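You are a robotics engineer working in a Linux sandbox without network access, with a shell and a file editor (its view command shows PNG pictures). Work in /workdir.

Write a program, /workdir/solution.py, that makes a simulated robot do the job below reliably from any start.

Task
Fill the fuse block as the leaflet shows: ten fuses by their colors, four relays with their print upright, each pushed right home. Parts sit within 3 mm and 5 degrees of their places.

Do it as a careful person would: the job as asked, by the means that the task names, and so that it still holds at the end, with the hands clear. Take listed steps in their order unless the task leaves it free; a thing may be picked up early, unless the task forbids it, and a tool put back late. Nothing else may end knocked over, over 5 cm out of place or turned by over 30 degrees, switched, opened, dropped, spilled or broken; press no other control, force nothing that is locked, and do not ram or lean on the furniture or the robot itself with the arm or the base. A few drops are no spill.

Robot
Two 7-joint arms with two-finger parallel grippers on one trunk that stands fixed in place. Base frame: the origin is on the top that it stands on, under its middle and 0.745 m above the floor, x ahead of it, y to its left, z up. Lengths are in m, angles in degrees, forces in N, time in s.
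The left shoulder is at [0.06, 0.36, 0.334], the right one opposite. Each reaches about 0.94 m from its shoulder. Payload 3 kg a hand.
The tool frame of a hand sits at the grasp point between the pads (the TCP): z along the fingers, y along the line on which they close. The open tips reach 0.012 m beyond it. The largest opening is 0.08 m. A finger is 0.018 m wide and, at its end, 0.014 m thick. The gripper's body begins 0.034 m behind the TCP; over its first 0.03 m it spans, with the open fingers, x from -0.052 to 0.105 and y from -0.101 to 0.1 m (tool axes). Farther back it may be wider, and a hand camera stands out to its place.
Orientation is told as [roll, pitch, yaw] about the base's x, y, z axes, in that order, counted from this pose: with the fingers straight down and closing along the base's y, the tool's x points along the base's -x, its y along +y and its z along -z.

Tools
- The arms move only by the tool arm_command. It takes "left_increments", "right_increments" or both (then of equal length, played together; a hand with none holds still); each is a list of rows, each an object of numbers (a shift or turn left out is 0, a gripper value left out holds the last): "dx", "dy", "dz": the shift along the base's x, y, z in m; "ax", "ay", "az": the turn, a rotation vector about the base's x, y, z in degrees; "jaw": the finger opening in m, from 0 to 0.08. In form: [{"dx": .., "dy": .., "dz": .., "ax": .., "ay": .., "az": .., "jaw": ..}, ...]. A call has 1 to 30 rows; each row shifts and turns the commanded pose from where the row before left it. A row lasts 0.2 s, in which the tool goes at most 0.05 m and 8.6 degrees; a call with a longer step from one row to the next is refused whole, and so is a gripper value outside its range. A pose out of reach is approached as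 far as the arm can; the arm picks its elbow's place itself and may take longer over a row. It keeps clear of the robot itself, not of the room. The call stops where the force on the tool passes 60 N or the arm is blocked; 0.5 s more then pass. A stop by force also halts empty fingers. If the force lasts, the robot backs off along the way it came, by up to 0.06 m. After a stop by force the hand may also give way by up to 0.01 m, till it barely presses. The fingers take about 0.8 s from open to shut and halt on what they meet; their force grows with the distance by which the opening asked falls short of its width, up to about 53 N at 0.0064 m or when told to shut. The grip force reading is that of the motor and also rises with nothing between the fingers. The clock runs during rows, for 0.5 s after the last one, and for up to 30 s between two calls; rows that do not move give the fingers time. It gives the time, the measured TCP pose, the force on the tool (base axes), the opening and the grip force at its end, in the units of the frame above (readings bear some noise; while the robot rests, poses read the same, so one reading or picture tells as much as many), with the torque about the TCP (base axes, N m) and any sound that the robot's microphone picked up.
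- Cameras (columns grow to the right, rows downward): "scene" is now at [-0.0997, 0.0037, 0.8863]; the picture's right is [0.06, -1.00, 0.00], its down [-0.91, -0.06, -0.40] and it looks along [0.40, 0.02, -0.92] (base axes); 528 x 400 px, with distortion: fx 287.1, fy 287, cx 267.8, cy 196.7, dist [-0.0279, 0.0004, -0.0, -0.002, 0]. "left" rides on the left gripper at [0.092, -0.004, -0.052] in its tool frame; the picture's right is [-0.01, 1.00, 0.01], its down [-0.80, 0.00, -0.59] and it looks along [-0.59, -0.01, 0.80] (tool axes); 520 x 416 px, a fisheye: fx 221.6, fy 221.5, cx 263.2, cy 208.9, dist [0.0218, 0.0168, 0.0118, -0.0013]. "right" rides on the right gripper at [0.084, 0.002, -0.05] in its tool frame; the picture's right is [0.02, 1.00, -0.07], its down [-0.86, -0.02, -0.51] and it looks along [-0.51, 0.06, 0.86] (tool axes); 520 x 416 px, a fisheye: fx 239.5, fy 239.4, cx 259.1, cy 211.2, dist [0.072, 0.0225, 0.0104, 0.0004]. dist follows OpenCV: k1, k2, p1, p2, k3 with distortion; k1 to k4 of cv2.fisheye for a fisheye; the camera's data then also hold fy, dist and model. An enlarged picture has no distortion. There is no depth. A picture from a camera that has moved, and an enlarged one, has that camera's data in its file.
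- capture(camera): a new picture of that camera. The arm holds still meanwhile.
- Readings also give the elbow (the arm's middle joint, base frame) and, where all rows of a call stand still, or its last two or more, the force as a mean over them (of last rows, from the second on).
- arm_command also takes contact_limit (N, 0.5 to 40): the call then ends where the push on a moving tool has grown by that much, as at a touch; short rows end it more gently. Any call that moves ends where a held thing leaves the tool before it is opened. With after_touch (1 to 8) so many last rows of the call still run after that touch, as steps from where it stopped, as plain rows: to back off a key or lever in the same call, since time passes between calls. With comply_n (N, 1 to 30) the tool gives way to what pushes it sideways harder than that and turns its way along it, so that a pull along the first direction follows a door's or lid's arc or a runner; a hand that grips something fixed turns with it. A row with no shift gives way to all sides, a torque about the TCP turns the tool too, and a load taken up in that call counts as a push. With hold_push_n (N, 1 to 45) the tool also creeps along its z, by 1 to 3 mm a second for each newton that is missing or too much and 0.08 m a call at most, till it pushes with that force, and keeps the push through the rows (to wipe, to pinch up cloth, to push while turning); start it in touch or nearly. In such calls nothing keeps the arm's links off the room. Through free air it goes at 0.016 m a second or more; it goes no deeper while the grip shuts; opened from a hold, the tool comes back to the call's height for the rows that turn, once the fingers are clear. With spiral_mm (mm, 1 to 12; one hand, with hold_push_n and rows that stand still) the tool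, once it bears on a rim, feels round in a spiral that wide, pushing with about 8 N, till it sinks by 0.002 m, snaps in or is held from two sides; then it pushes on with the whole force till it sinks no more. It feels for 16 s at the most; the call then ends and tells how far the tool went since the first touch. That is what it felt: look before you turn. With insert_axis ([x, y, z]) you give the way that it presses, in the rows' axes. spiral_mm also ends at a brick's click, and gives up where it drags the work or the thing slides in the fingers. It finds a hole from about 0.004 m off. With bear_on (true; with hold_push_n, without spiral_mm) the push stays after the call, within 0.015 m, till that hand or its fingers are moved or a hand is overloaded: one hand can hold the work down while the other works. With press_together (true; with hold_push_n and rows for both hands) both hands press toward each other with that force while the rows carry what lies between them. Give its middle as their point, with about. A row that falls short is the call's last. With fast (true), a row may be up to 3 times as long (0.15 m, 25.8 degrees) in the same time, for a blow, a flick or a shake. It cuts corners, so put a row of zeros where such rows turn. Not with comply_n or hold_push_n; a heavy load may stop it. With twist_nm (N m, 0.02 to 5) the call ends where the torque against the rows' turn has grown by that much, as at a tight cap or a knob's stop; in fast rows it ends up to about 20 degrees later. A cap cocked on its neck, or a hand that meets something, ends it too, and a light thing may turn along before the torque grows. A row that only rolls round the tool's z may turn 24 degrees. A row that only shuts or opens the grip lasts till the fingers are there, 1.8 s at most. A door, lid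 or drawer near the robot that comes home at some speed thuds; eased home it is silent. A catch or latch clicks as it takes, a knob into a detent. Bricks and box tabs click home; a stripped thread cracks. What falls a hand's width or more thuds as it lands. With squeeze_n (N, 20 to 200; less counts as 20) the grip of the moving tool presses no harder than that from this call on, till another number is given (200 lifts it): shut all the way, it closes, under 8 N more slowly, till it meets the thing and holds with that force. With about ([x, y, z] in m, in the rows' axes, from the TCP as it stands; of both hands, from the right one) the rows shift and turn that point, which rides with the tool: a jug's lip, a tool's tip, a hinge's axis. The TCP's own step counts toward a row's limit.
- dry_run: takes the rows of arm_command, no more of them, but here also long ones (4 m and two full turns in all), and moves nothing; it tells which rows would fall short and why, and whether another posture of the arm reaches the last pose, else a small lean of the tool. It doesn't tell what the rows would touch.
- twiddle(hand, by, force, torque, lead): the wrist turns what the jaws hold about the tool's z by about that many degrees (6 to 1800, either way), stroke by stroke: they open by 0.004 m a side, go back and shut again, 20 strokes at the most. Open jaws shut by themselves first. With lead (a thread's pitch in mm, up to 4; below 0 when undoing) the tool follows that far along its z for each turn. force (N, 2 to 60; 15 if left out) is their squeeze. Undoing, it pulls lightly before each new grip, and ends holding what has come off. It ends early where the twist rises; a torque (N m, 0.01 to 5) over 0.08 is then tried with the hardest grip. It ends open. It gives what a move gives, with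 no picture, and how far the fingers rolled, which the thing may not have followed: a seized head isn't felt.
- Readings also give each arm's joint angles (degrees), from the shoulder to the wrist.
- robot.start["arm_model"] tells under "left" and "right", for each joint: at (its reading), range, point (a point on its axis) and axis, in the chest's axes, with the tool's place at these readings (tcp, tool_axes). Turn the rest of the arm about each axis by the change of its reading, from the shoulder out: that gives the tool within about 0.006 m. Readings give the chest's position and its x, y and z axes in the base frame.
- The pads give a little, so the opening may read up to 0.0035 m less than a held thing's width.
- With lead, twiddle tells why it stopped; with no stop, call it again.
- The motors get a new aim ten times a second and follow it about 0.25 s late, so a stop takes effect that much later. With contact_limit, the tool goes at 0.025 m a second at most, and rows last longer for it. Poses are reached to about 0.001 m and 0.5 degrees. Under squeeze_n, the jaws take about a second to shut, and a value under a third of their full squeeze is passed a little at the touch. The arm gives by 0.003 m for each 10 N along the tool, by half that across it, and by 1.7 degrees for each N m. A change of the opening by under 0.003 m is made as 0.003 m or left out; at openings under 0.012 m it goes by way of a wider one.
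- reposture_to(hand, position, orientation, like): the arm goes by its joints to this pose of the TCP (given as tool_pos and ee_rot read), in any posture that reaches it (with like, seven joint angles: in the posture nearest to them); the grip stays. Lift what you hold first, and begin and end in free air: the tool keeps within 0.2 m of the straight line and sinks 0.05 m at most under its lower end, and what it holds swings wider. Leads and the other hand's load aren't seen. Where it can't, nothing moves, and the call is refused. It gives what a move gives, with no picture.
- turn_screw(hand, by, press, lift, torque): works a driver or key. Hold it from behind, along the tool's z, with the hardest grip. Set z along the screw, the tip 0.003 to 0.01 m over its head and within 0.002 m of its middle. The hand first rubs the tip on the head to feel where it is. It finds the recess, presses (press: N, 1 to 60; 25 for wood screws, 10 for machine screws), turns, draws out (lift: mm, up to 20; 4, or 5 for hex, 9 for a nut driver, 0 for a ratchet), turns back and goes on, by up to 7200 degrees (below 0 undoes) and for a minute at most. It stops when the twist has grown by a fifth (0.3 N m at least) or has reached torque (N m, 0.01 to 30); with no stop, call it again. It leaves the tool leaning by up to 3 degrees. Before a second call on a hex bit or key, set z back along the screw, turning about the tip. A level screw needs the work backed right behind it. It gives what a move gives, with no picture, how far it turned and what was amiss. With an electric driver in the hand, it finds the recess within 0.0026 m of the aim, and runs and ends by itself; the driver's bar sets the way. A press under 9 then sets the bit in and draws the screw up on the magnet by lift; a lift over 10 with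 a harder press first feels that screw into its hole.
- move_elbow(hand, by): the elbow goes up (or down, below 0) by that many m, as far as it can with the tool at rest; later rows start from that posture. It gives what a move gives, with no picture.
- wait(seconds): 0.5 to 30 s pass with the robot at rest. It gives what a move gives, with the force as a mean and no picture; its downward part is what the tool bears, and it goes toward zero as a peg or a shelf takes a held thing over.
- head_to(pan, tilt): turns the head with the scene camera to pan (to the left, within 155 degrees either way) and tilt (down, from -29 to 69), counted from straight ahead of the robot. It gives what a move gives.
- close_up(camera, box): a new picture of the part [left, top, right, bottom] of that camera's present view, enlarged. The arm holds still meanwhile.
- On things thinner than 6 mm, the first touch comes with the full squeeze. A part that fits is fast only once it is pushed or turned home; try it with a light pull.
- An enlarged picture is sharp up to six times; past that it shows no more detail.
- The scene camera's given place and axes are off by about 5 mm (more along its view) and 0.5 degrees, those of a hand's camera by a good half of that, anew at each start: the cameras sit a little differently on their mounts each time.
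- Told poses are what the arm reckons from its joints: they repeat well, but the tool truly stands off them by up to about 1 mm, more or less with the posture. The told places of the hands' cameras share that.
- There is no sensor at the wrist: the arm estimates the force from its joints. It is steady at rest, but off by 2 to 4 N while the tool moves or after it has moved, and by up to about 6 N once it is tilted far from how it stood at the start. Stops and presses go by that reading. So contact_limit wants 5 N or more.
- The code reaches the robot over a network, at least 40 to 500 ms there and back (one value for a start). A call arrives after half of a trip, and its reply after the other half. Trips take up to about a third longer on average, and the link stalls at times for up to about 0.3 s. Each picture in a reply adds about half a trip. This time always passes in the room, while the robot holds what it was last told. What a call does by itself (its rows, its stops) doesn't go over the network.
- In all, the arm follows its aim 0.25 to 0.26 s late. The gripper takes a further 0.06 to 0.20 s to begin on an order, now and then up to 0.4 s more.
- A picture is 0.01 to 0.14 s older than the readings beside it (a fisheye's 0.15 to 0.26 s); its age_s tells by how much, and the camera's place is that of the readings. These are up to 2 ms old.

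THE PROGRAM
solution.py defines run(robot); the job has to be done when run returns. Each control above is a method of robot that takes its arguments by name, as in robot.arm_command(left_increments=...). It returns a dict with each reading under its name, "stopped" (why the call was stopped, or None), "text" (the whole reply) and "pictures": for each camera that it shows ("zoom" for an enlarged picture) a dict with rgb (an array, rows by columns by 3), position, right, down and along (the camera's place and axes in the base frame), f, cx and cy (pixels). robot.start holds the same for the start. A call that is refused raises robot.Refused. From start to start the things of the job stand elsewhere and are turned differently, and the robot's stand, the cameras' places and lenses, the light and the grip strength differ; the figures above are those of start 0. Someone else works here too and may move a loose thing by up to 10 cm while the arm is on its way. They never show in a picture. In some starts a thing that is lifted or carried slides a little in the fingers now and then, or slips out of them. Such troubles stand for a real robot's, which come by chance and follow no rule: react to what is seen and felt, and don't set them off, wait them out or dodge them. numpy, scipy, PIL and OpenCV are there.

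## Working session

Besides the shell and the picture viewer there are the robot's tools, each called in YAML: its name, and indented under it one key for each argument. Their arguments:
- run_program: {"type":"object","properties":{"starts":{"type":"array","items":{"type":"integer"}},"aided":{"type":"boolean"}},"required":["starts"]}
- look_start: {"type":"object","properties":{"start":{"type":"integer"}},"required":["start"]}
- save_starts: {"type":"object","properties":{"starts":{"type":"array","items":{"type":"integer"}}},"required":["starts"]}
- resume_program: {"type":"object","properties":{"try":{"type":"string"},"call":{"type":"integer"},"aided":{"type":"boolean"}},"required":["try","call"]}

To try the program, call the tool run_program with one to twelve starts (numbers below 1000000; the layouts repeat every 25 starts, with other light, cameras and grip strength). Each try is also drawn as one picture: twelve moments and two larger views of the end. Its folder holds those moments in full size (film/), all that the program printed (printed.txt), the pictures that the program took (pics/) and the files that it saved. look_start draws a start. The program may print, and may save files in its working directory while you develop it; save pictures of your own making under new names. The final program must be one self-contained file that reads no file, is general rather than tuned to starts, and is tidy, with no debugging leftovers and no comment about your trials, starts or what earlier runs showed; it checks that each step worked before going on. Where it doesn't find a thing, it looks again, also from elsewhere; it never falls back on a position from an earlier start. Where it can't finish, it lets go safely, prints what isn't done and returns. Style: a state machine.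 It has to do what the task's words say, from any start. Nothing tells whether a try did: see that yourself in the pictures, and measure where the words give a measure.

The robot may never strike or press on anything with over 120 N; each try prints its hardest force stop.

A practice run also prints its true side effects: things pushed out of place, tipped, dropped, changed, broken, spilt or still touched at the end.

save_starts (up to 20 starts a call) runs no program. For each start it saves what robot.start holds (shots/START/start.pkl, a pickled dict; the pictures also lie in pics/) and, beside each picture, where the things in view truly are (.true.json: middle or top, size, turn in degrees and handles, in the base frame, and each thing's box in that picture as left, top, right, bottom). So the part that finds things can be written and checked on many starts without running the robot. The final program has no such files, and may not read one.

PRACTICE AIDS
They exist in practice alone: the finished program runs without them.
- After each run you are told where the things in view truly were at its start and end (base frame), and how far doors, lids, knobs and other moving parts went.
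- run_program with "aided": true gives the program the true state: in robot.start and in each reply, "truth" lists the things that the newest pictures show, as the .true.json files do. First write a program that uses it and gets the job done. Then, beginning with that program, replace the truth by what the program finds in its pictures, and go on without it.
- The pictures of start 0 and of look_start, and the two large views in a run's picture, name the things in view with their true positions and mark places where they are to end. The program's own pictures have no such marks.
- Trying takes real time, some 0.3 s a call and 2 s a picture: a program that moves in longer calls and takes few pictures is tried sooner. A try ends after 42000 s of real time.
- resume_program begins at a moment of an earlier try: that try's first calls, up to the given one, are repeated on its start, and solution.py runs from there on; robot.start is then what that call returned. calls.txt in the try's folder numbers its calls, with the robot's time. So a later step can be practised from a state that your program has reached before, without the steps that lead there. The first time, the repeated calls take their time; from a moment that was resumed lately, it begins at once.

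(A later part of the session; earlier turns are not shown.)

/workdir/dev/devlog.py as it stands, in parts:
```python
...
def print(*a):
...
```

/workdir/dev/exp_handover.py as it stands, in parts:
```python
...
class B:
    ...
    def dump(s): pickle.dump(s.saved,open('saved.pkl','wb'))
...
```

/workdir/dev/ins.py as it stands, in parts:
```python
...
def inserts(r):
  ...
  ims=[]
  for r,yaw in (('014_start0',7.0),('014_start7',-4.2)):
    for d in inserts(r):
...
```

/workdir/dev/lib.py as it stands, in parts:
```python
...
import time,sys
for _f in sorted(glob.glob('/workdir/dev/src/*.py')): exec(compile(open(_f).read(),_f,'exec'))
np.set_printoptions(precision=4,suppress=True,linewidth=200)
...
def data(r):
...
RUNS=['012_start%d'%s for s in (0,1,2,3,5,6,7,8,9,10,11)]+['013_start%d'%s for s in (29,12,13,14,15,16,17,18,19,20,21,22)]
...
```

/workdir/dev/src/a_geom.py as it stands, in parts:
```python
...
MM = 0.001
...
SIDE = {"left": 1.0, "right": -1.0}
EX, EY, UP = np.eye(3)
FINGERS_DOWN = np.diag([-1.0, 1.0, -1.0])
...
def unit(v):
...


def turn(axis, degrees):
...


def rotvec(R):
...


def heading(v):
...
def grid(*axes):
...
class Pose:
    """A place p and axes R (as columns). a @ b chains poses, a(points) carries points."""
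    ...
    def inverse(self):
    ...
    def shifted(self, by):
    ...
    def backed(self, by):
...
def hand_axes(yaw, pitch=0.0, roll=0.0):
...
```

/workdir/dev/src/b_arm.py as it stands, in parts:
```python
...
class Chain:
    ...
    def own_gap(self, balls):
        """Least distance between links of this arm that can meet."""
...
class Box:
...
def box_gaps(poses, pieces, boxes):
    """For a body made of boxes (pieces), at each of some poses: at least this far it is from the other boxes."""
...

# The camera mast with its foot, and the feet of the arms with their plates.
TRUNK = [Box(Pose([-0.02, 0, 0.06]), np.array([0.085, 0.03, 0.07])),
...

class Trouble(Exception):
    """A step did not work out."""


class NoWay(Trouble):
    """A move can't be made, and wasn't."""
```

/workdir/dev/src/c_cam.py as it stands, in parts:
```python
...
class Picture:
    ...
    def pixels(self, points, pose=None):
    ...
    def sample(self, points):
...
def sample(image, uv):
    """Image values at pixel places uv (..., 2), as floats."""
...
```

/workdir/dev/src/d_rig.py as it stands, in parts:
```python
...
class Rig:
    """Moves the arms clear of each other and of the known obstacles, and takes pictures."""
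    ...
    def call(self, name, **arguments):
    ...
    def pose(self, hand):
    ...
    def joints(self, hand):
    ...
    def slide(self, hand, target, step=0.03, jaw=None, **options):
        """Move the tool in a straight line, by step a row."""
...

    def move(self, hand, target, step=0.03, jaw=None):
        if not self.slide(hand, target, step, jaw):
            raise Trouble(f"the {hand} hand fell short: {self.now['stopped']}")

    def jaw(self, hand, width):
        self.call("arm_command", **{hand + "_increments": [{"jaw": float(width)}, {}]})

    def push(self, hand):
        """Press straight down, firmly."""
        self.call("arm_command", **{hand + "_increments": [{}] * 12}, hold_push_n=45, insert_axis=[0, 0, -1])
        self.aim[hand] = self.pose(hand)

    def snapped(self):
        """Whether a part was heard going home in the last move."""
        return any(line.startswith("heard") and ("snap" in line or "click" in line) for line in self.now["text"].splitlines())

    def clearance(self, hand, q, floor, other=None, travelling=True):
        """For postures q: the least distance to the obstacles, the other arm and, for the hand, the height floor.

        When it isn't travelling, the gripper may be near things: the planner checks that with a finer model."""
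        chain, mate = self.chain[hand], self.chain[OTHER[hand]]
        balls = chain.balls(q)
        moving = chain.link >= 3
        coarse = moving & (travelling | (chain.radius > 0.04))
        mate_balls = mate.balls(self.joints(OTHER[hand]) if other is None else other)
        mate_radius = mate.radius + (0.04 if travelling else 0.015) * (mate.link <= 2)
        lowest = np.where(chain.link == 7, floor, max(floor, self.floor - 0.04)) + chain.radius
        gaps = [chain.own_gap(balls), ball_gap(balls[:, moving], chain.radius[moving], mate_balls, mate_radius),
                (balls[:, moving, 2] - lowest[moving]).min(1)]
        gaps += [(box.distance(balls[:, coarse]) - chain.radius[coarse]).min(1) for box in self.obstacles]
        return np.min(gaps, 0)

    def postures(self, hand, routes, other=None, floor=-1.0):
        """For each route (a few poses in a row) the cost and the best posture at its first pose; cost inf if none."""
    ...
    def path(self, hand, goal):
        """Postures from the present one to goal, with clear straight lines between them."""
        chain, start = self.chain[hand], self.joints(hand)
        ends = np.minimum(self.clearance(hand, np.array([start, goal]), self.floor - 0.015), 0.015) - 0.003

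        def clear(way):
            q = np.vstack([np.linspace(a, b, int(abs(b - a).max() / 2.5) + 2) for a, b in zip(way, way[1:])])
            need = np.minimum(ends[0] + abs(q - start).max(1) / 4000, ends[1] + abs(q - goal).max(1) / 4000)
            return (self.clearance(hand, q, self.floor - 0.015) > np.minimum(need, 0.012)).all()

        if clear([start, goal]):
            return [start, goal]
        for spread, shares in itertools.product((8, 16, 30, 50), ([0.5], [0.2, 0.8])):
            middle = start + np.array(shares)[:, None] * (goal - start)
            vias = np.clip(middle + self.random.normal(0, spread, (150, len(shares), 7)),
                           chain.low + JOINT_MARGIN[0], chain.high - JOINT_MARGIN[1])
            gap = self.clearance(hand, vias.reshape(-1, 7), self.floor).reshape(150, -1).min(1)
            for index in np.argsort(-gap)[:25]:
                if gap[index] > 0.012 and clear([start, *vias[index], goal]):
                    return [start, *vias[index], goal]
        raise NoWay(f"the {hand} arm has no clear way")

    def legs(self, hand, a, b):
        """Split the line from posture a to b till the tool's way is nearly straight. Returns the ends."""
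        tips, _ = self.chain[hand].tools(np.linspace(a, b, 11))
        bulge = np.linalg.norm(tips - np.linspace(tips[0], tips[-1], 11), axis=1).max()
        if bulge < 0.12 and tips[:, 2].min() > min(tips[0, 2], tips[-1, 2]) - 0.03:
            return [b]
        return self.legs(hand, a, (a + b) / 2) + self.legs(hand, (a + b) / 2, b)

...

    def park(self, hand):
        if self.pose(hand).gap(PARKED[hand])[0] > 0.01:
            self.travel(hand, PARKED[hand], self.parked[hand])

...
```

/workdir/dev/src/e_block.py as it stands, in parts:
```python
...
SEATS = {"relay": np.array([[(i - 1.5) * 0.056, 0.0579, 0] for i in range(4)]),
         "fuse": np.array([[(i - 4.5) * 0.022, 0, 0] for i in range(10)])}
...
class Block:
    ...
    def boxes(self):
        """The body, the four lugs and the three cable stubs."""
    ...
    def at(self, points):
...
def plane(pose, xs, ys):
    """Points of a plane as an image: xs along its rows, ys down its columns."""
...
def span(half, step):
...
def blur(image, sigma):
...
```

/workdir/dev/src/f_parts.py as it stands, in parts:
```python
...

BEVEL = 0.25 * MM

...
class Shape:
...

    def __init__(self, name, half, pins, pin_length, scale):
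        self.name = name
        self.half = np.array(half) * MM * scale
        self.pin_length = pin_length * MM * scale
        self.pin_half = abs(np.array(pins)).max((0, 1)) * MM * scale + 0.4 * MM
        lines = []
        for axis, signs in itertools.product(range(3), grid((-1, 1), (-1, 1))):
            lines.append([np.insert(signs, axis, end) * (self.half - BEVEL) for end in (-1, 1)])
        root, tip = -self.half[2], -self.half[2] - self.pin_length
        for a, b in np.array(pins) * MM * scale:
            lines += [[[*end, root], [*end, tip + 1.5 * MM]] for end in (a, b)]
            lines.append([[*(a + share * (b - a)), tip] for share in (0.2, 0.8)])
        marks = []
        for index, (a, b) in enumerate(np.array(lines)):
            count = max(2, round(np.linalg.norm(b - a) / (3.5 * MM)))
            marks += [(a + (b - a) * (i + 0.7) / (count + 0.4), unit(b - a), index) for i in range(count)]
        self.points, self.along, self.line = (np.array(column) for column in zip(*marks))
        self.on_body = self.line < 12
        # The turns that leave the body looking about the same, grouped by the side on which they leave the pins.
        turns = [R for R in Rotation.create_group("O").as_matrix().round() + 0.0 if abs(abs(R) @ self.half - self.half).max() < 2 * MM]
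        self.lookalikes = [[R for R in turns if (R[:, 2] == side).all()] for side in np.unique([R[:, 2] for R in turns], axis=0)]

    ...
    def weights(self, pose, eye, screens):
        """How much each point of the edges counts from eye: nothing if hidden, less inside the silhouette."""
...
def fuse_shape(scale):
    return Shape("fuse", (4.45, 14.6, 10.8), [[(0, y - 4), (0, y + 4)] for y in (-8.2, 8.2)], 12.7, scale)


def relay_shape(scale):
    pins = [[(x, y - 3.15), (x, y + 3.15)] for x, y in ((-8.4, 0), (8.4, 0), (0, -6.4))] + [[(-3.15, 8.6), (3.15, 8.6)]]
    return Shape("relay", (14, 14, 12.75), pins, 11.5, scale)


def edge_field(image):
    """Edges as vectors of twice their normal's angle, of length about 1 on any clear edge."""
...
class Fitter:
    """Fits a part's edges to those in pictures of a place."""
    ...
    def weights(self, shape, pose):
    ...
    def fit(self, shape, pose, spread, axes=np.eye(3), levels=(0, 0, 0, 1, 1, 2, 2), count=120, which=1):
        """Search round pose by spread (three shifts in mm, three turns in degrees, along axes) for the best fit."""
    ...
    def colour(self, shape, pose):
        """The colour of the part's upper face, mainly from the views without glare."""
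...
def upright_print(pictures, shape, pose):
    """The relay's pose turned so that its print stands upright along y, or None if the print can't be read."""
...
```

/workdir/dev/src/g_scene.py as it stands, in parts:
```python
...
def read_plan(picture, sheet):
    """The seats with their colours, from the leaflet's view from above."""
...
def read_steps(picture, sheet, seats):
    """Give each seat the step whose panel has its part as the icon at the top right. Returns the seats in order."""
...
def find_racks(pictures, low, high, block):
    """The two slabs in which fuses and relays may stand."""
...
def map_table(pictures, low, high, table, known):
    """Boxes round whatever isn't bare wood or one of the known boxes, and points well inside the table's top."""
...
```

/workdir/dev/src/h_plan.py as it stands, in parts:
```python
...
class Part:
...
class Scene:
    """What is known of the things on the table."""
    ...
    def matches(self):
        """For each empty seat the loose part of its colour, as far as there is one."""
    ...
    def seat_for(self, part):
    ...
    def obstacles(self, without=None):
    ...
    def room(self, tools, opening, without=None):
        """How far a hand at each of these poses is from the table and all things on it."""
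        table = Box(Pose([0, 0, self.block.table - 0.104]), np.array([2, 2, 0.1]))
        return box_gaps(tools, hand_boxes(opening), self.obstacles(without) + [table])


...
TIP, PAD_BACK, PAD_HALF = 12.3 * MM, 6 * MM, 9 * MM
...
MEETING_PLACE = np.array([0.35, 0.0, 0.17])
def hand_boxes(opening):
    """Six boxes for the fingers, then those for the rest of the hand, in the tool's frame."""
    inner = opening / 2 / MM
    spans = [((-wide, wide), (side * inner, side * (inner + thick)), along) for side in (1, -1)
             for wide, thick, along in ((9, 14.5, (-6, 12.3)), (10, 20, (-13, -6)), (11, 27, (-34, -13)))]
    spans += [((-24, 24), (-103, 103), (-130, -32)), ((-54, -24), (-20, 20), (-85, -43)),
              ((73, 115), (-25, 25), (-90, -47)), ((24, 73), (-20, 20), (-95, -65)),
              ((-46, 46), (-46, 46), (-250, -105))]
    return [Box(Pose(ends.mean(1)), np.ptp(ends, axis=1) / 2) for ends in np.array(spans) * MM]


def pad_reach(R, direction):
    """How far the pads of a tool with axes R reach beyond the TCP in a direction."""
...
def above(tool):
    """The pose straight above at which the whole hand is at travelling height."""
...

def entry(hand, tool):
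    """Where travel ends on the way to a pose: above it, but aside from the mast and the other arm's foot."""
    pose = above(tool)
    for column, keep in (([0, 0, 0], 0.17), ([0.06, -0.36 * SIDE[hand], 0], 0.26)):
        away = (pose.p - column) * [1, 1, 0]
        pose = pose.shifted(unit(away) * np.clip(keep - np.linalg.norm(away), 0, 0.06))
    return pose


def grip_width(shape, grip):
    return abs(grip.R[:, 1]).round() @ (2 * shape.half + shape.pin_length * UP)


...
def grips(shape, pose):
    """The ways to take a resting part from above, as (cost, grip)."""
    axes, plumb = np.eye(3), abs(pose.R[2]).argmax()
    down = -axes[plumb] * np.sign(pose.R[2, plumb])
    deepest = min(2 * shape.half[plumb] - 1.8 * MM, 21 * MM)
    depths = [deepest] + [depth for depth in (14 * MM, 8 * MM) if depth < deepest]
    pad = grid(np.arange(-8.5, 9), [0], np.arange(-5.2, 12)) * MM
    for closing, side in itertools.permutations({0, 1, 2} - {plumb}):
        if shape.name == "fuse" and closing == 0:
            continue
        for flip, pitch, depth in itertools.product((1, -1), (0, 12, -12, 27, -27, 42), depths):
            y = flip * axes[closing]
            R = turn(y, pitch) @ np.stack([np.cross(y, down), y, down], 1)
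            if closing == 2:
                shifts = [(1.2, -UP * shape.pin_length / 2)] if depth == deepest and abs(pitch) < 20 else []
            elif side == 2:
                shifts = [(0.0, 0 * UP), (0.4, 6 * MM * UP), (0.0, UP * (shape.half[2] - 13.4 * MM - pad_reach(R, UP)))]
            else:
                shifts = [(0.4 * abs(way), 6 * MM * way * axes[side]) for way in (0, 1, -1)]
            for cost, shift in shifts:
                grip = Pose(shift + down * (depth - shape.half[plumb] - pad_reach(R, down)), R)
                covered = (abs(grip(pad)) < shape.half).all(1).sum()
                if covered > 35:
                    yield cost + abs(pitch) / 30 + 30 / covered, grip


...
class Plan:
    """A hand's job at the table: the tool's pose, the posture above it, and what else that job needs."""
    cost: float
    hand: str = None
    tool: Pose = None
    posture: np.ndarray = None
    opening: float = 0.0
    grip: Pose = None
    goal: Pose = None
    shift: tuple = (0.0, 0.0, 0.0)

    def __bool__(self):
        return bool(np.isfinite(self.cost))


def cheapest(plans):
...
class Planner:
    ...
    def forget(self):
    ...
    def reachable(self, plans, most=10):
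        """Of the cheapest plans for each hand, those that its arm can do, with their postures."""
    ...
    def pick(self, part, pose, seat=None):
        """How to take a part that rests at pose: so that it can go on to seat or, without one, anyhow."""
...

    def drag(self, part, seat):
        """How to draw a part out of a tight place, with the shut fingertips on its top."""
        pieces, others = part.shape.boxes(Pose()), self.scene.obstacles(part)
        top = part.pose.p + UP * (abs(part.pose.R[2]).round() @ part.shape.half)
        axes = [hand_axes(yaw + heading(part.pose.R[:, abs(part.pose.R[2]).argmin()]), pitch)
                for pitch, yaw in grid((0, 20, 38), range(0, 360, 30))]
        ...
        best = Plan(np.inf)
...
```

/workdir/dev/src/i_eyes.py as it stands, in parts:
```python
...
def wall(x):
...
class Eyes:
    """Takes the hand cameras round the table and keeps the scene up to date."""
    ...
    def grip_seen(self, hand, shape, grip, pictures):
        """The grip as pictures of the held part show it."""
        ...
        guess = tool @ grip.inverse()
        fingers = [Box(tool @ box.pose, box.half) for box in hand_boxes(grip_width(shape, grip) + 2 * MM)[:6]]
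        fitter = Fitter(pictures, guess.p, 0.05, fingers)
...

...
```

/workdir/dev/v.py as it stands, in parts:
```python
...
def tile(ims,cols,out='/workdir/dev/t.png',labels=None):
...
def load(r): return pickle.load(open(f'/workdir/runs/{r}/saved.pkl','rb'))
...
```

View /workdir/dev/t.png

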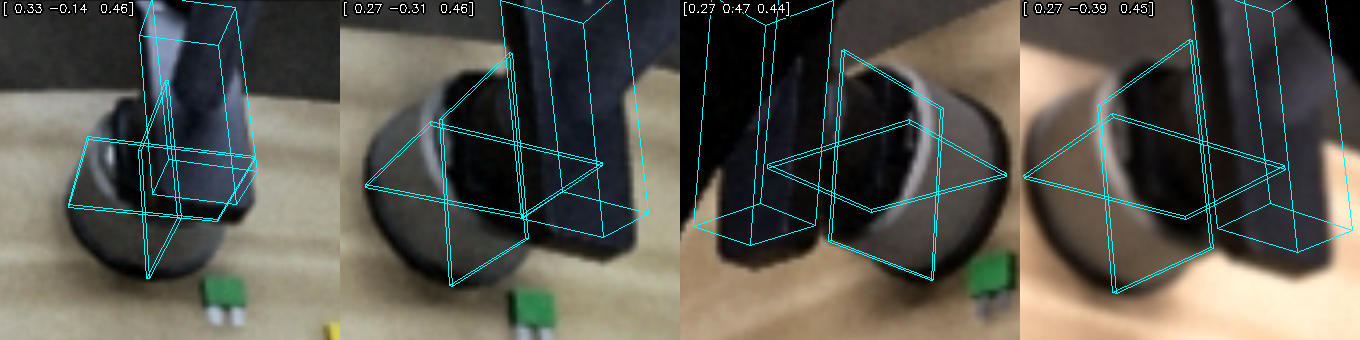

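```bash
cd /workdir/dev
python - <<'EOF'
import re
p='src/b_arm.py'; s=open(p).read()
a=s.index('# The camera mast with'); b=s.index('class Trouble')
s=s[:a]+'''def drum(x, y, radius, top):
    half = np.array([radius, radius * np.tan(np.radians(15)), top / 2 + 0.01])
    return [Box(Pose([x, y, top - half[2]], turn(UP, yaw)), half) for yaw in range(0, 180, 30)]


# The camera mast with its bar and foot, and the room kept round the arms' feet, with their plates.
TRUNK = [Box(Pose([-0.06, 0, 0.55], turn(EY, -8)), np.array([0.03, 0.02, 0.45])),
         Box(Pose([-0.02, 0, 0.09]), np.array([0.086, 0.023, 0.02])),
         *drum(0, 0, 0.052, 0.075), *drum(0.06, 0.36, 0.101, 0.2), *drum(0.06, -0.36, 0.101, 0.2),
         *(Box(Pose([0.03, y, -0.02]), np.array([0.125, 0.092, 0.02])) for y in (0.36, -0.36))]


'''+s[b:]
open(p,'w').write(s)
EOF
cat > ins2.py <<'EOF'
from ins import *
A={}
for r,yaw in (('014_start0',7.0),('014_start7',-4.2)):
    for d in inserts(r):
        if d['kind']!='fuse': continue
        sh=fuse_shape(d['sc']); b=Block(Pose(d['bp'],turn(UP,yaw-90)),d['sc']); p=d['pic']
        home=Pose(b.at(SEATS[d['kind']][d['num']])+sh.half[2]*UP,b.pose.R); g=p.tool@d['tool'].inverse()@home
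        ray=unit(g.p-p.pose.p)
        if g.R[:,0]@ray>0: g=g@Pose(R=turn(UP,180))
        y=p.tool.R[:,1]; ax=np.stack([unit(np.cross(y,ray)),y,ray],1)
        f=Fitter([p],g.p,0.05); q=f.fit(sh,g,(1,.5,0,.6,0,.6),ax,count=300)
        # image in the plane through the middle, normal to part x
        im=p.sample(plane(Pose(q.p,q.R[:,[1,2,0]]),span(.02,.0001)*d['sc'],(-span(.025,.0001)-.004)*d['sc']))
        e=np.linalg.norm(edge_field(blur(im,1.0)),axis=-1)
        eye=q.inverse()(p.pose.p); P=sh.points; Q=(eye+(P-eye)*(eye[0]/(eye[0]-P[:,:1])))/d['sc']
        uv=np.c_[200+Q[:,1]*1e4,210-Q[:,2]*1e4][sh.weights(q,p.pose.p,[])>0]
        A.setdefault(r,[]).append((im,e,uv)); print(r,d['h'],d['sc'].__round__(3),p.opening,eye.round(3),p.tool.inverse()(q.p).round(4))
ims=[]
for r,L in A.items():
    for im,e,uv in L[1::4]:
        im=np.ascontiguousarray(255*(im/255)**.6).astype(np.uint8)
        for u in uv: cv2.circle(im,tuple(u.round().astype(int).tolist()),1,(255,0,255),-1)
        ims.append(im)
tile(ims[:4],4)
EOF
python ins2.py
```

```text
014_start0 l 1.011 0.0284 [ 0.091 -0.     0.063] [ 0.0005 -0.0001  0.0137]
014_start0 r 1.011 0.0284 [ 0.086 -0.     0.056] [-0.0009  0.001   0.0109]
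014_start0 l 1.011 0.0284 [0.092 0.003 0.061] [ 0.0009 -0.0003  0.0129]
014_start0 l 1.011 0.0284 [0.092 0.002 0.062] [ 0.0007 -0.0002  0.0147]
014_start0 l 1.011 0.0284 [0.078 0.002 0.076] [-0.0011 -0.0003  0.0088]
014_start0 l 1.011 0.0284 [0.092 0.001 0.061] [0.0004 0.     0.0127]
014_start0 l 1.011 0.0284 [0.095 0.002 0.06 ] [-0.0009 -0.      0.0141]
014_start0 r 1.011 0.0284 [0.085 0.001 0.054] [0.     0.0005 0.0074]
014_start0 l 1.011 0.0284 [0.092 0.004 0.063] [ 0.0005 -0.0003  0.014 ]
014_start0 l 1.011 0.0284 [ 0.089 -0.     0.066] [ 0.0015 -0.0001  0.0151]
014_start7 r 0.95 0.0268 [ 0.095 -0.002  0.055] [-0.001   0.0001  0.01  ]
014_start7 l 0.95 0.0268 [0.091 0.004 0.07 ] [ 0.0009 -0.0004  0.0151]
014_start7 l 0.95 0.0268 [0.091 0.006 0.064] [ 0.0025 -0.0001  0.0122]
014_start7 l 0.95 0.027 [ 0.095 -0.001  0.058] [ 0.0002 -0.0004  0.0079]
014_start7 l 0.95 0.0268 [0.097 0.003 0.06 ] [ 0.0003 -0.0003  0.0126]
014_start7 l 0.95 0.027 [ 0.095 -0.001  0.059] [-0.     -0.0003  0.0086]
014_start7 l 0.95 0.027 [0.096 0.002 0.058] [-0.0001 -0.0002  0.009 ]
014_start7 r 0.95 0.027 [0.093 0.    0.053] [ 0.0002 -0.0002  0.0066]
014_start7 l 0.95 0.027 [ 0.096 -0.     0.057] [-0.001  -0.0006  0.0077]
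```

View /workdir/dev/t.png

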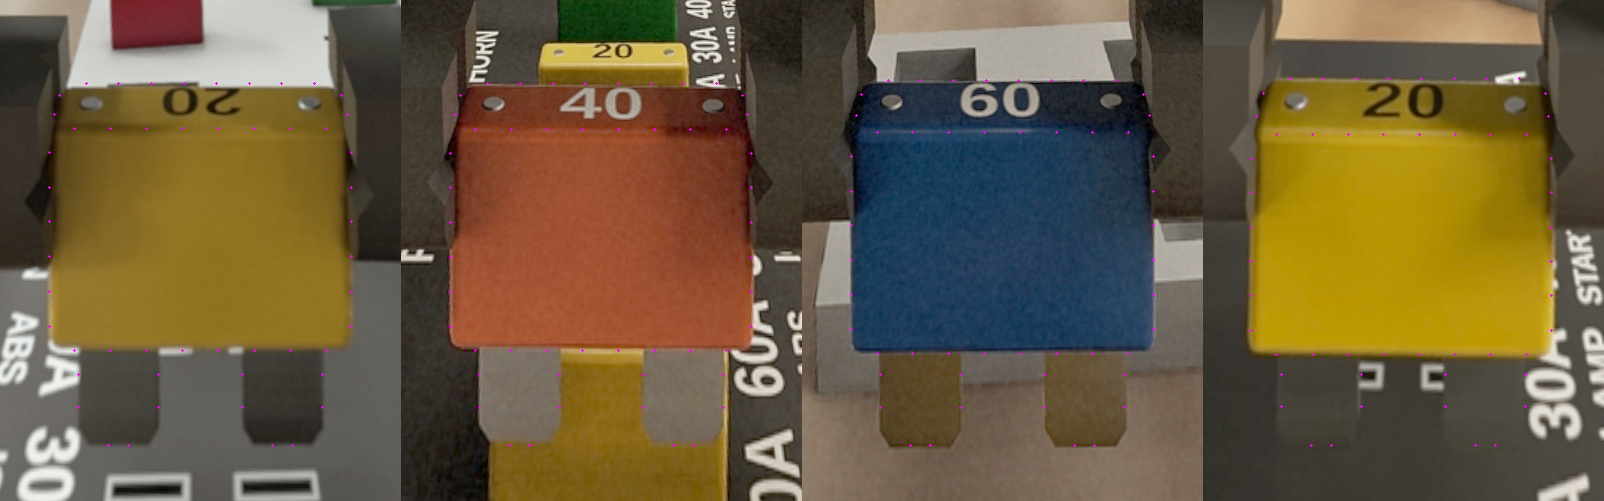

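```bash
cd /workdir/dev; cat > ins3.py <<'EOF'
from ins import *
class R0: pass
import builtins
def log(*a): pass
import lib; lib.log=log
E={}
rnd=np.random.default_rng(0)
for r,yaw in (('014_start0',7.0),('014_start7',-4.2)):
    for d in inserts(r):
        sh=(fuse_shape if d['kind']=='fuse' else relay_shape)(d['sc']); b=Block(Pose(d['bp'],turn(UP,yaw-90)),d['sc']); p=d['pic']
        home=Pose(b.at(SEATS[d['kind']][d['num']])+sh.half[2]*UP,b.pose.R); g=p.tool@d['tool'].inverse()@home
        rig=R0(); rig.pose=lambda h:p.tool; eyes=Eyes(rig,None)
        for amp in (0.7,3):
          for k in range(2):
            e=rnd.normal(size=3)*amp; guess=Pose(g.p+p.tool.R@[e[0]*MM,0,e[1]*MM],turn(p.tool.R[:,1],2*e[2])@g.R)
            try: q=p.tool@eyes.grip_seen('x',sh,guess.inverse()@p.tool,[p]).inverse()
            except Trouble: print('fail'); continue
            tip=[0,0,-sh.half[2]-sh.pin_length]; e=(q(tip)-g(tip))@p.tool.R/MM
            E.setdefault((d['kind'],amp),[]).append([*e,rotvec(q.R@g.R.T)@p.tool.R[:,1]])
for k,v in E.items(): v=np.array(v); print(k,len(v),'mean',v.mean(0).round(1),'sd',v.std(0).round(1),'max',abs(v).max(0).round(1), 'n>2.5',(abs(v[:,0])>2.5).sum())
EOF
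python ins3.py; sed -i 's/hand_boxes(grip_width(shape, grip) + 2 \* MM)\[:6\]/hand_boxes(grip_width(shape, grip) - 2 * MM)[:6]/' src/i_eyes.py; python ins3.py
```

```text
('relay', 0.7) 14 mean [ 0.4 -0.1 -0.5  0.5] sd [0.2 0.2 1.1 0.5] max [0.9 0.5 2.9 1.1] n>2.5 0
('relay', 3) 14 mean [ 0.4 -0.2 -0.5  0.5] sd [0.2 0.3 1.1 0.8] max [0.8 0.8 3.  1.4] n>2.5 0
('fuse', 0.7) 38 mean [-1.8  0.2  1.8  0.7] sd [0.8 0.4 0.5 0.7] max [4.  1.  2.8 2.1] n>2.5 8
('fuse', 3) 38 mean [-1.8  0.2  1.8  0.9] sd [0.8 0.4 0.5 0.7] max [4.1 0.9 3.  2.1] n>2.5 10
('relay', 0.7) 14 mean [ 0.7 -0.2 -0.9  0.5] sd [0.3 0.2 1.1 0.8] max [1.1 0.7 3.1 1.6] n>2.5 0
('relay', 3) 14 mean [ 0.7 -0.1 -0.9  0.5] sd [0.3 0.2 1.1 0.8] max [1.1 0.7 3.1 1.6] n>2.5 0
('fuse', 0.7) 38 mean [-1.5  0.2  1.4  0.1] sd [0.8 0.4 0.4 0.8] max [3.8 0.9 2.4 2.4] n>2.5 4
('fuse', 3) 38 mean [-1.6  0.2  1.6  0.5] sd [0.7 0.4 0.5 1. ] max [3.9 0.9 2.8 4.5] n>2.5 3
```

```bash
cd /workdir/dev; cat > ins4.py <<'EOF'
from ins import *
O={}
for r,yaw in (('014_start0',7.0),('014_start7',-4.2)):
    for d in inserts(r):
        if d['kind']!='fuse': continue
        sh=fuse_shape(d['sc']); b=Block(Pose(d['bp'],turn(UP,yaw-90)),d['sc']); p=d['pic']
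        home=Pose(b.at(SEATS[d['kind']][d['num']])+sh.half[2]*UP,b.pose.R); g=p.tool@d['tool'].inverse()@home
        ray=unit(g.p-p.pose.p)
        if g.R[:,0]@ray>0: g=g@Pose(R=turn(UP,180))
        q=g; s=d['sc']; eye=q.inverse()(p.pose.p)
        def edge(a,b,n):
            a,b,n=(np.array(v,float) for v in (a,b,n)); t=np.arange(-1.5,1.51,0.02)
            P=(np.linspace(a,b,30)[:,None]+t[:,None]*n)*MM*s
            v=np.log(sample(blur(p.rgb,0.8),p.pixels(q(P)))+12); gr=np.linalg.norm(ndimage.gaussian_filter1d(v,5,1,order=1),axis=-1); gr=(gr/gr.max(1,keepdims=True)).mean(0)
            return t[gr.argmax()]
        o=dict(topfar=edge((-4.45,-12,10.8),(-4.45,12,10.8),UP),bot=edge((4.45,-12,-10.8),(4.45,12,-10.8),UP),tip=(edge((0.4,6,-23.5),(0.4,10,-23.5),UP)+edge((0.4,-6,-23.5),(0.4,-10,-23.5),UP))/2,
          w=(edge((3.6,14.6,-9),(3.6,14.6,-4),EY)+edge((3.6,-14.6,-9),(3.6,-14.6,-4),-EY))/2,
          bo=(edge((0.4,12.2,-15),(0.4,12.2,-21),EY)+edge((0.4,-12.2,-15),(0.4,-12.2,-21),-EY))/2,bi=(edge((0.4,4.2,-15),(0.4,4.2,-21),EY)+edge((0.4,-4.2,-15),(0.4,-4.2,-21),-EY))/2)
        print(d['h'],' '.join('%s %5.2f'%kv for kv in o.items()))
EOF
python ins4.py
```

```text
l topfar -1.06 bot  0.38 tip  0.11 w  0.09 bo  0.13 bi -0.10
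r topfar -0.40 bot  1.14 tip  1.09 w -0.45 bo -0.13 bi -0.02
l topfar -1.00 bot  0.08 tip -0.03 w  0.03 bo  0.20 bi -0.11
l topfar -1.10 bot  0.42 tip  0.40 w -0.27 bo  0.23 bi  0.00
l topfar -0.74 bot  0.08 tip -1.19 w -0.06 bo  0.16 bi  0.08
l topfar -1.28 bot  0.24 tip -0.12 w -0.08 bo  0.30 bi -0.18
l topfar -0.96 bot  0.34 tip  0.73 w  0.22 bo  0.37 bi  0.02
r topfar -0.56 bot  1.20 tip  1.27 w -0.38 bo -0.20 bi  0.07
l topfar -0.16 bot  1.04 tip  0.88 w -0.06 bo  0.11 bi -0.17
l topfar -1.26 bot  0.08 tip -0.39 w -0.15 bo  0.08 bi  0.04
r topfar -0.30 bot  1.32 tip  0.13 w -0.31 bo -0.29 bi -0.02
l topfar -1.30 bot -0.52 tip -0.39 w  0.24 bo  0.38 bi  0.10
l topfar -0.78 bot  0.82 tip  0.58 w -0.52 bo -0.07 bi  0.04
l topfar -1.36 bot -0.14 tip -0.20 w -0.27 bo  0.14 bi  0.04
l topfar -0.94 bot -0.32 tip -0.65 w -0.02 bo  0.37 bi -0.39
l topfar -1.38 bot -0.34 tip -0.35 w -0.32 bo  0.15 bi  0.05
l topfar -1.34 bot  0.06 tip -0.08 w -0.23 bo  0.16 bi -0.14
r topfar -0.32 bot  1.18 tip  1.30 w -0.36 bo -0.13 bi  0.00
l topfar -0.98 bot -0.44 tip -0.24 w -0.35 bo -0.05 bi  0.03
```

```bash
cd /workdir/dev; sed -i 's/^BEVEL = 0.25 \* MM/BEVEL = 0.35 * MM/; s/lines.append(\[\[\*(a + share \* (b - a)), tip\] for share/lines.append([[*(a + share * (b - a)), tip + BEVEL] for share/' src/f_parts.py; grep -n "BEVEL" src/f_parts.py; python ins3.py
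```

```text
5:BEVEL = 0.35 * MM
24:            lines.append([np.insert(signs, axis, end) * (self.half - BEVEL) for end in (-1, 1)])
28:            lines.append([[*(a + share * (b - a)), tip + BEVEL] for share in (0.2, 0.8)])
49:        seen = ~Box(pose, self.half - 1.2 * BEVEL).hides(pose(self.points), eye)
52:        facing = (abs(self.points) > self.half - 1.1 * BEVEL) & ((pose.inverse()(eye) - self.points) * self.points > 0)
('relay', 0.7) 14 mean [ 1.5 -0.1 -1.3  0.8] sd [0.3 0.2 1.1 0.4] max [1.9 0.7 3.6 1.2] n>2.5 0
('relay', 3) 14 mean [ 1.4 -0.1 -1.2  0.8] sd [0.3 0.2 1.1 0.6] max [2.  0.7 3.6 1.4] n>2.5 0
('fuse', 0.7) 38 mean [-0.5  0.2  0.8  0.5] sd [0.8 0.4 0.4 0.7] max [2.7 0.8 2.  1.8] n>2.5 2
('fuse', 3) 38 mean [-0.5  0.2  0.8  0.6] sd [0.9 0.4 0.7 0.9] max [2.9 1.5 2.  2.9] n>2.5 2
```

```bash
cd /workdir/dev; cat > ed.py <<'EOF'
def sub(f, a, b, n=1):
    p='/workdir/dev/src/'+f+'.py'; s=open(p).read()
    assert s.count(a)==n, (f, a[:60], s.count(a))
    open(p,'w').write(s.replace(a,b))
def block(f, a, b, new):
    p='/workdir/dev/src/'+f+'.py'; s=open(p).read()
    assert s.count(a)==1, (f,a,s.count(a))
    i=s.index(a); j=s.index(b,i+len(a)) if b else len(s)
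    open(p,'w').write(s[:i]+new+s[j:])
EOF
cp -r src src_014; python - <<'EOF'
from ed import *
sub('b_arm','Box(Pose([-0.02, 0, 0.09]), np.array([0.086, 0.023, 0.02]))','Box(Pose([-0.02, 0, 0.05]), np.array([0.086, 0.023, 0.06]))')
sub('f_parts','BEVEL = 0.35 * MM\n\n\n','')
sub('f_parts','def __init__(self, name, half, pins, pin_length, scale):\n        self.name = name','def __init__(self, name, half, bevel, pins, pin_length, scale):\n        self.name, self.bevel = name, bevel * MM')
sub('f_parts','BEVEL','self.bevel',4)
sub('f_parts','(4.45, 14.6, 10.8), ','(4.45, 14.6, 10.8), 0.4, ')
sub('f_parts','(14, 14, 12.75), ','(14, 14, 12.75), 0.2, ')
block('d_rig','    def move(self','    def jaw','''    def move(self, hand, target, step=0.03, jaw=None):
        """Slide the tool, and see that it arrives."""
        for _ in range(2):
            if self.slide(hand, target, step, jaw):
                return
            if self.now["stopped"]:
                raise Trouble(self.now["stopped"])
        raise NoWay(f"the {hand} hand falls short")

''')
block('d_rig','    def push(self','    def snapped','''    def push(self, hand):
        """Press straight down, firmly."""
        self.slide(hand, self.aim[hand].shifted(-0.03 * UP), 2.5 * MM, contact_limit=40)

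''')
sub('d_rig','''        mate_radius = mate.radius + (0.04 if travelling else 0.015) * (mate.link <= 2)
''','''        berth = 0.06 if travelling else 0.025
        mate_radius = mate.radius + berth * (mate.link <= 2)
''')
sub('d_rig','gaps = [chain.own_gap(balls), ball_gap','gaps = [chain.own_gap(balls) - berth,\n                ball_gap')
block('d_rig','            gap = self.clearance(hand, vias','        raise NoWay(f"the {hand} arm has no clear','''            gap = self.clearance(hand, vias.reshape(-1, 7), self.floor).reshape(150, -1).min(1)
            stray = np.linalg.norm(chain.tools(vias.reshape(-1, 7))[0].reshape(150, -1, 3) - chain.tools(middle)[0], axis=-1).max(1)
            for index in np.argsort(0.15 * stray - np.minimum(gap, 0.06))[:25]:
                if gap[index] > 0.012 and stray[index] < 0.35 and clear([start, *vias[index], goal]):
                    return [start, *vias[index], goal]
''')
block('d_rig','    def legs(self','    def park','''    def leg(self, hand, a, b, end=None):
        """Go from posture a to b, in halves unless the way is short and nearly straight. end is the tool's exact pose at b."""
        tips, axes = self.chain[hand].tools(np.linspace(a, b, 11))
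        end = end or Pose(tips[-1], axes[-1])
        bulge = np.linalg.norm(tips - np.linspace(tips[0], tips[-1], 11), axis=1).max()
        swing = abs(b - a).max()
        if swing < 120 and bulge < 0.12 and tips[:, 2].min() > min(tips[0, 2], tips[-1, 2]) - 0.03:
            with suppress(NoWay):
                return self.reposture(hand, end, b)
            if swing < 15:
                return self.move(hand, end)
        self.leg(hand, a, (a + b) / 2)
        self.leg(hand, (a + b) / 2, b, end)

    def reposture(self, hand, pose, posture):
        angles = Rotation.from_matrix(pose.R @ FINGERS_DOWN).as_euler("xyz", degrees=True)
        reply = self.call("reposture_to", hand=hand, position=pose.p.tolist(), orientation=angles.tolist(),
                          like=posture.tolist())
        distance, angle = self.pose(hand).gap(pose)
        if reply["stopped"] or distance > 6 * MM or angle > 3:
            self.aim[hand] = self.pose(hand)
            raise Trouble(f"the {hand} arm stopped on its way: {reply['stopped']}")
        self.aim[hand] = pose

    def travel(self, hand, target, posture=None):
        """Go to a pose through free air, by the joints."""
        if posture is None:
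            posture = self.postures(hand, [[target]])[0][1]
        if posture is None:
            raise NoWay(f"the {hand} arm can't reach its place")
        way = self.path(hand, posture)
        for a, b in zip(way, way[1:]):
            self.leg(hand, a, b, target if b is posture else None)

''')
block('h_plan','def entry(','def grip_width','''def entry(hand, tool):
    """Where travel ends on the way to a pose: above it, but aside from the mast and the arms' feet."""
    pose = above(tool)
    for y, keep in ((0, 0.19), (0.36 * SIDE[hand], 0.26), (-0.36 * SIDE[hand], 0.28)):
        away = (pose.p - [0.06 * bool(y), y, 0]) * [1, 1, 0]
        pose = pose.shifted(unit(away) * max(keep - np.linalg.norm(away), 0))
    return pose


''')
sub('h_plan',' if depth == deepest and abs(pitch) < 20 else []',' if depth == deepest else []')
block('h_plan','    def drag(self',None,'''    def holds_for_drag(self, part):
        """The ways to get hold of a part just to draw it along: pinched at any angle, or under the shut fingertips."""
        shape, pose = part.shape, part.pose
        rise = abs(pose.R[2]).round() @ shape.half
        top, low = pose.p + UP * rise, pose.backed(shape.pin_length / 2).p * [1, 1, 0] + UP * (pose.p[2] - 2.5 * MM)
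        width = 2 * np.hypot(shape.half[1], shape.half[2] + shape.pin_length / 2) + 5 * MM
        base = heading(pose.R[:, abs(pose.R[2]).argmin()])
        axes = [hand_axes(base + yaw, pitch) for pitch, yaw in grid((0, -18, 20, 38, 52), range(0, 360, 15))]
        pinches = [Pose(low + UP * pad_reach(R, -UP), R) for R in axes]
        touches = [Pose(top + UP * PAD_HALF * abs(R[2, 0]) - TIP * R[:, 2] + aside * R[:, 1], R)
                   for aside in (0, 0.012, -0.012) for R in axes]
        for opening, tools, cost in ((width, pinches, 0.0), (0.0, touches, rise / (5 * MM))):
            tools = list(itertools.compress(tools, self.scene.room(tools, opening, part) > 0.5 * MM))
            plans = [Plan(cost + 2 * abs(tool.R[2, 0]), hand, tool, opening=opening, job="drag")
                     for hand in HANDS for tool in tools[::1 + len(tools) // 70]]
            yield opening, self.reachable(plans, 70)

    def drag(self, part, seat):
        """How to draw a part out of a tight place."""
        pieces, others = part.shape.boxes(Pose()), self.scene.obstacles(part)
        best = Plan(np.inf)
        for (opening, starts), length in itertools.product(self.holds_for_drag(part), (0.025, 0.05, 0.1)):
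            tracks = [np.arange(0, length + MM, 5 * MM)[:, None] * way for way in turn(UP, np.arange(0, 360, 7.5)[:, None]) @ EX]
            gaps = [box_gaps([part.pose.shifted(shift) for shift in track], pieces, others) for track in tracks]
            tracks = [track for track, gap in zip(tracks, gaps) if gap.min() > min(gap[0], 2 * MM) - MM and starts]
            for track in tracks[::1 + len(tracks) // 10]:
                room = np.min([self.scene.room([start.tool.shifted(shift) for start in starts], opening, part)
                               for shift in track[::2]], 0)
                plans = [replace(start, cost=start.cost + 20 * length + max(0, 1 - gap / (5 * MM)), shift=track[-1])
                         for start, gap in zip(starts, room) if gap > 0.5 * MM]
                if cheapest(plans).cost + 1 < best.cost and (plan := cheapest(self.reachable(plans, 4))):
                    plan.goal = part.pose.shifted(plan.shift)
                    plan.cost += min(self.lift(part, plan.goal, seat).cost, 15 + 10 * np.linalg.norm(plan.goal.p - MEETING_PLACE))
                    best = cheapest([best, plan])
        return best

    def lift(self, part, pose, seat):
        """How to take a part: for its seat if that goes well, else only to lay it down better."""
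        plan = self.pick(part, pose, seat) if seat else Plan(np.inf)
        if plan.cost < 3:
            return plan
        moving = self.pick(part, pose)
        return cheapest([plan, replace(moving, cost=moving.cost + 2.5, job="move")])

    def fetch(self, wanted, seat):
        """The next thing to do to get at a part, and the part to do it with: itself, or one that is in its way."""
        for part in sorted(self.scene.parts, key=lambda part: part.pose.gap(wanted.pose)[0]):
            if part.pose.gap(wanted.pose)[0] < 0.1:
                plan = self.lift(part, part.pose, seat if part is wanted else None)
                if plan.cost > 8:
                    plan = cheapest([plan, self.drag(part, self.scene.seat_for(part))])
                if plan:
                    return part, plan
        return wanted, Plan(np.inf)
''')
sub('h_plan','''    shift: tuple = (0.0, 0.0, 0.0)
''','''    shift: tuple = (0.0, 0.0, 0.0)
    job: str = "fit"
''')
EOF
cat > fake.py <<'EOF'
from lib import *
class FakeRobot:
    def __init__(s,r): s.start=pickle.load(open(f'/workdir/runs/{r}/start.pkl','rb'))
res=pickle.load(open('res0.pkl','rb'))+pickle.load(open('res1.pkl','rb'))
import os
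def setup(r):
    rig=Rig(FakeRobot(r)); c=f'/workdir/dev/cache_{r}.pkl'
    if not os.path.exists(c):
        w=data(r); b=w['blk']; sc=Scene(b,w['shs']); ps=[w['P'][n] for n in w['marks']['survey'] if w['P'][n].k is None]
        low=[0.03,b.pose.p[1]-0.45]; high=[0.6,b.pose.p[1]+0.65]
        s=min(w['shs'],key=lambda s:s.pose.p[1]); a,c2=[w['P'][n] for n in w['marks']['leaf']]; sc.seats=read_steps(a,s,read_plan(c2,s))
        sc.racks=find_racks(ps,low,high,b)
        for x in res:
            if x['r']==r:
                sh=sc.shapes[x['t']['name'].split()[-1]]; q=Pose(*x['q']); L=[w['P'][n] for n in w['marks']['look'][x['i']]]
                if sh.name=='relay': q=upright_print(L,sh,q) or q
                sc.parts.append(Part(sh,q,x['s2'],Fitter(L,q.p).colour(sh,q))); sc.parts[-1].name=x['t']['colour']
        sc.clutter,sc.spots=map_table(ps,low,high,b.table,sc.obstacles())
        pickle.dump(sc,open(c,'wb'))
    old=pickle.load(open(c,'rb')); sc=Scene(old.block,old.sheets)
    for k in ('seats','parts','racks','clutter','spots'): setattr(sc,k,getattr(old,k))
    for p in sc.parts: p.shape=sc.shapes[p.shape.name]
    rig.obstacles=TRUNK+[s.box for s in sc.sheets]+[wall(max(s.pose.p[0] for s in sc.sheets)+0.15)]
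    return None,rig,sc,Planner(rig,sc)
if __name__=='__main__':
  for r in (RUNS[int(sys.argv[1])::2] if len(sys.argv[1])==1 else sys.argv[1:]):
    w,rig,sc,pl=setup(r); o=[]; t=time.time()
    for seat in sc.seats:
        p=sc.matches().get(seat)
        if not p: continue
        q,a=pl.fetch(p,seat)
        tag={'fit':'.','move':'M','drag':'P' if a.opening else 'D'}[a.job] if a else 'X'
        if a.cost>7 or q is not p or a.job=='drag': tag+='%s%.0f%s(%.2f,%.2f)'%('n'*(q is not p),a.cost,p.shape.name[0],*p.pose.p[:2])
        o.append(tag); sc.parts.remove(p); seat.filled=True; pl.forget()
    print(r[9:],'%ds'%(time.time()-t),*o,flush=True)
EOF
export OMP_NUM_THREADS=1 OPENBLAS_NUM_THREADS=1; (timeout 570 python fake.py 0 > o1 2>&1 &  timeout 570 python fake.py 1 > o2 2>&1; wait); cat o1 o2
```

```text
0 24s . . P4r(0.28,-0.22) . . M . D3f(0.20,0.06) M . D7f(0.35,0.12) .
2 18s M M M M M D9f(0.19,-0.29) M Xinff(0.18,-0.42) M . M . . .
5 6s M . . M . . . . M M . . . .
7 7s . . . M M . M . . M . . . .
9 20s D11r(0.19,-0.31) . M . . M . D6f(0.34,0.04) . M . . M .
11 7s D26r(0.17,-0.30) . M M . . . . M M . . . M
12 34s . . M P4r(0.33,-0.24) M P4f(0.22,0.24) . . P3f(0.32,0.04) . . . . .
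14 29s . . . . . D8f(0.18,0.24) . M . . M . . P3f(0.40,0.09)
16 46s P7r(0.21,-0.39) . P6r(0.18,-0.26) . . . P4f(0.33,0.24) D5f(0.32,0.04) M . . . M .
18 33s M . . P8r(0.19,-0.42) . . . M . M M . . .
20 20s M M M P9r(0.21,-0.42) . . M M . . M . D3f(0.41,-0.05) M
22 36s M M D13r(0.18,-0.47) M D9f(0.18,-0.27) M M . M D4f(0.39,-0.13) M M M P6f(0.39,-0.23)
1 23s M M M M . M P7f(0.29,-0.10) . . . . M . M
3 27s D11r(0.19,-0.31) . . . . . P5f(0.10,-0.01) . M M . . M .
6 16s M . M . M M7f(0.17,0.24) . M D5f(0.06,0.05) . . . P19f(0.32,0.09) .
8 7s . . M . . M . . . M . . . .
10 47s . . . M . . M . D5f(0.27,-0.03) M P4f(0.43,0.17) M M P5f(0.37,0.06)
29 6s . . M . M . M . . M M M . .
13 6s M . . M . M . . . . . . M .
15 5s . . . M . . M . M . M M M M
17 6s . . . . M . . . M . . . M .
19 26s M . M . . M . D5f(0.33,-0.01) . . M . P4f(0.40,0.03) .
21 7s . . M . M M . . . . M . . M
```

```bash
cd /workdir/dev; python - <<'EOF'
from ed import *
sub('h_plan','((73, 115), (-25, 25), (-90, -47)), ((24, 73)','((73, 103), (-25, 25), (-90, -47)), ((103, 115), (-25, 25), (-90, -58)),\n              ((24, 73)')
sub('h_plan','''        table = Box(Pose([0, 0, self.block.table - 0.104]), np.array([2, 2, 0.1]))
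        return box_gaps(tools, hand_boxes(opening), self.obstacles(without) + [table])
''','''        table, hand = [Box(Pose([0, 0, self.block.table - 0.1]), np.array([2, 2, 0.1]))], hand_boxes(opening)
        return np.min([box_gaps(tools, hand, self.obstacles(without)), box_gaps(tools, hand[6:], table),
                       box_gaps(tools, hand[:6], table) + 4 * MM], 0)
''')
EOF
cat > t23.py <<'EOF'
from fake import *
for r,xy in (('012_start2',(0.18,-0.42)),('012_start11',(0.17,-0.30)),('012_start9',(0.19,-0.31)),('013_start22',(0.18,-0.47))):
    w,rig,sc,pl=setup(r); part=min(sc.parts,key=lambda p:np.linalg.norm(p.pose.p[:2]-xy)); shape,pose=part.shape,part.pose
    print(r,pose.p,pose.R[:,2], sc.block.table)
    low=pose.backed(shape.pin_length / 2).p * [1, 1, 0] + UP * (pose.p[2] - 2.5 * MM)
    for pitch in (20,38,45,52,58):
        tools=[Pose(low + UP * pad_reach(R, -UP), R) for R in [hand_axes(y,pitch) for y in range(0,360,15)]]
        rm=sc.room(tools,0.051,part); ok=np.flatnonzero(rm>0.0005); o=[]
        for i in ok:
            o.append('%d:%s'%(i*15,''.join(p.hand[0] for p in pl.reachable([Plan(0,h,tools[i]) for h in HANDS]))))
        i=rm.argmax(); G=[box_gaps([tools[i]],[b],[ob])[0] for b in hand_boxes(.051) for ob in sc.obstacles(part)]
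        print('  ',pitch,'best room %.1f'%(rm.max()*1000),divmod(np.argmin(G),len(sc.obstacles(part))),*o)
EOF
python t23.py
```

```text
012_start2 [ 0.1811 -0.4211 -0.0053] [-0.4335 -0.9012  0.    ] -0.007990942473717736
   20 best room -28.9 (np.int64(6), np.int64(18))
   38 best room -16.9 (np.int64(6), np.int64(18))
   45 best room -17.5 (np.int64(6), np.int64(24))
   52 best room -22.7 (np.int64(6), np.int64(24))
   58 best room -25.6 (np.int64(7), np.int64(24))
012_start11 [ 0.175  -0.2973  0.0048] [0.3678 0.9299 0.    ] -0.00898940079727922
   20 best room -33.1 (np.int64(8), np.int64(14))
   38 best room -22.4 (np.int64(9), np.int64(14))
   45 best room -19.9 (np.int64(9), np.int64(15))
   52 best room -9.7 (np.int64(7), np.int64(24))
   58 best room -9.9 (np.int64(7), np.int64(24))
012_start9 [ 0.1853 -0.3113  0.0072] [ 0.087  -0.9962  0.    ] -0.0069918261242377724
   20 best room -29.2 (np.int64(6), np.int64(16))
   38 best room -17.2 (np.int64(6), np.int64(16))
   45 best room -5.9 (np.int64(9), np.int64(14))
   52 best room -2.4 (np.int64(7), np.int64(24))
   58 best room -2.7 (np.int64(7), np.int64(24))
013_start22 [ 0.182  -0.4719  0.0053] [ 0.6542  0.7563 -0.    ] -0.007012827273586104
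   20 best room -6.2 (np.int64(9), np.int64(19))
   38 best room -1.2 (np.int64(6), np.int64(24))
   45 best room -3.8 (np.int64(6), np.int64(24))
   52 best room -1.6 (np.int64(6), np.int64(17))
   58 best room -5.2 (np.int64(7), np.int64(75))
```

```bash
cd /workdir/dev; python - <<'EOF'
from ed import *
sub('b_arm','''*drum(0, 0, 0.052, 0.075), *drum(0.06, 0.36, 0.101, 0.2), *drum(0.06, -0.36, 0.101, 0.2),
''','''*drum(0, 0, 0.052, 0.075),
         *(box for y in (0.36, -0.36) for box in drum(0.06, y, 0.1, 0.09) + drum(0.06, y, 0.086, 0.2)),
''')
block('h_plan','    def holds_for_drag','    def drag(self','''    def holds_for_drag(self, part):
        """The ways to get hold of a part just to draw it along: pinched at any angle, or under the shut fingertips."""
        shape, pose = part.shape, part.pose
        rise = abs(pose.R[2]).round() @ shape.half
        top = pose.p + UP * rise
        middle = top - pose.R[:, 2] * [1, 1, 0] * shape.pin_length / 2
        width = 2 * np.hypot(shape.half[1], shape.half[2] + shape.pin_length / 2) + 5 * MM
        pinches, touches = [], []
        for yaw, pitch, roll, depth in self.rig.random.uniform((0, -35, -1, 7 * MM), (360, 55, 1, rise + 3 * MM), (3000, 4)):
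            R = hand_axes(yaw, pitch)
            pinches.append(Pose(middle + UP * (pad_reach(R, -UP) - depth), R))
            R = hand_axes(yaw, pitch, 20 * round(roll))
            touches.append(Pose(top + R @ [*np.clip(10 * R[2, :2], -1, 1) * [PAD_HALF, 0.012], -TIP], R))
        for opening, tools, cost in ((width, pinches, 0.0), (0.0, touches, rise / (3 * MM))):
            tools = list(itertools.compress(tools, self.scene.room(tools, opening, part) > 0.5 * MM))[:100]
            plans = [Plan(cost + 2 * abs(tool.R[2, :2]).sum(), hand, tool, opening=opening, job="drag")
                     for hand in HANDS for tool in tools]
            yield opening, self.reachable(plans, len(tools))

''')
EOF
export OMP_NUM_THREADS=1 OPENBLAS_NUM_THREADS=1; (timeout 570 python fake.py 012_start2 012_start9 012_start11 013_start16 > o1 2>&1 &  timeout 570 python fake.py 013_start22 012_start3 012_start6 > o2 2>&1; wait); cat o1 o2
```

```text
2 37s M M M M M D8f(0.19,-0.29) M Xinff(0.18,-0.42) M . M . . .
9 36s P8r(0.19,-0.31) . M . . M . P5f(0.34,0.04) . M . . M .
11 11s D16r(0.17,-0.30) . M M . . . . M M . . . M
16 40s M8r(0.21,-0.39) . M . . . P3f(0.33,0.24) P4f(0.32,0.04) M . . . M .
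22 83s M M P11r(0.18,-0.47) M M8f(0.18,-0.27) M M . M P4f(0.39,-0.13) M M M P5f(0.39,-0.23)
3 30s P9r(0.19,-0.31) . . . . . M . M M . . M .
6 27s M . M . M M . M D7f(0.06,0.05) . . . P18f(0.32,0.09) .
```

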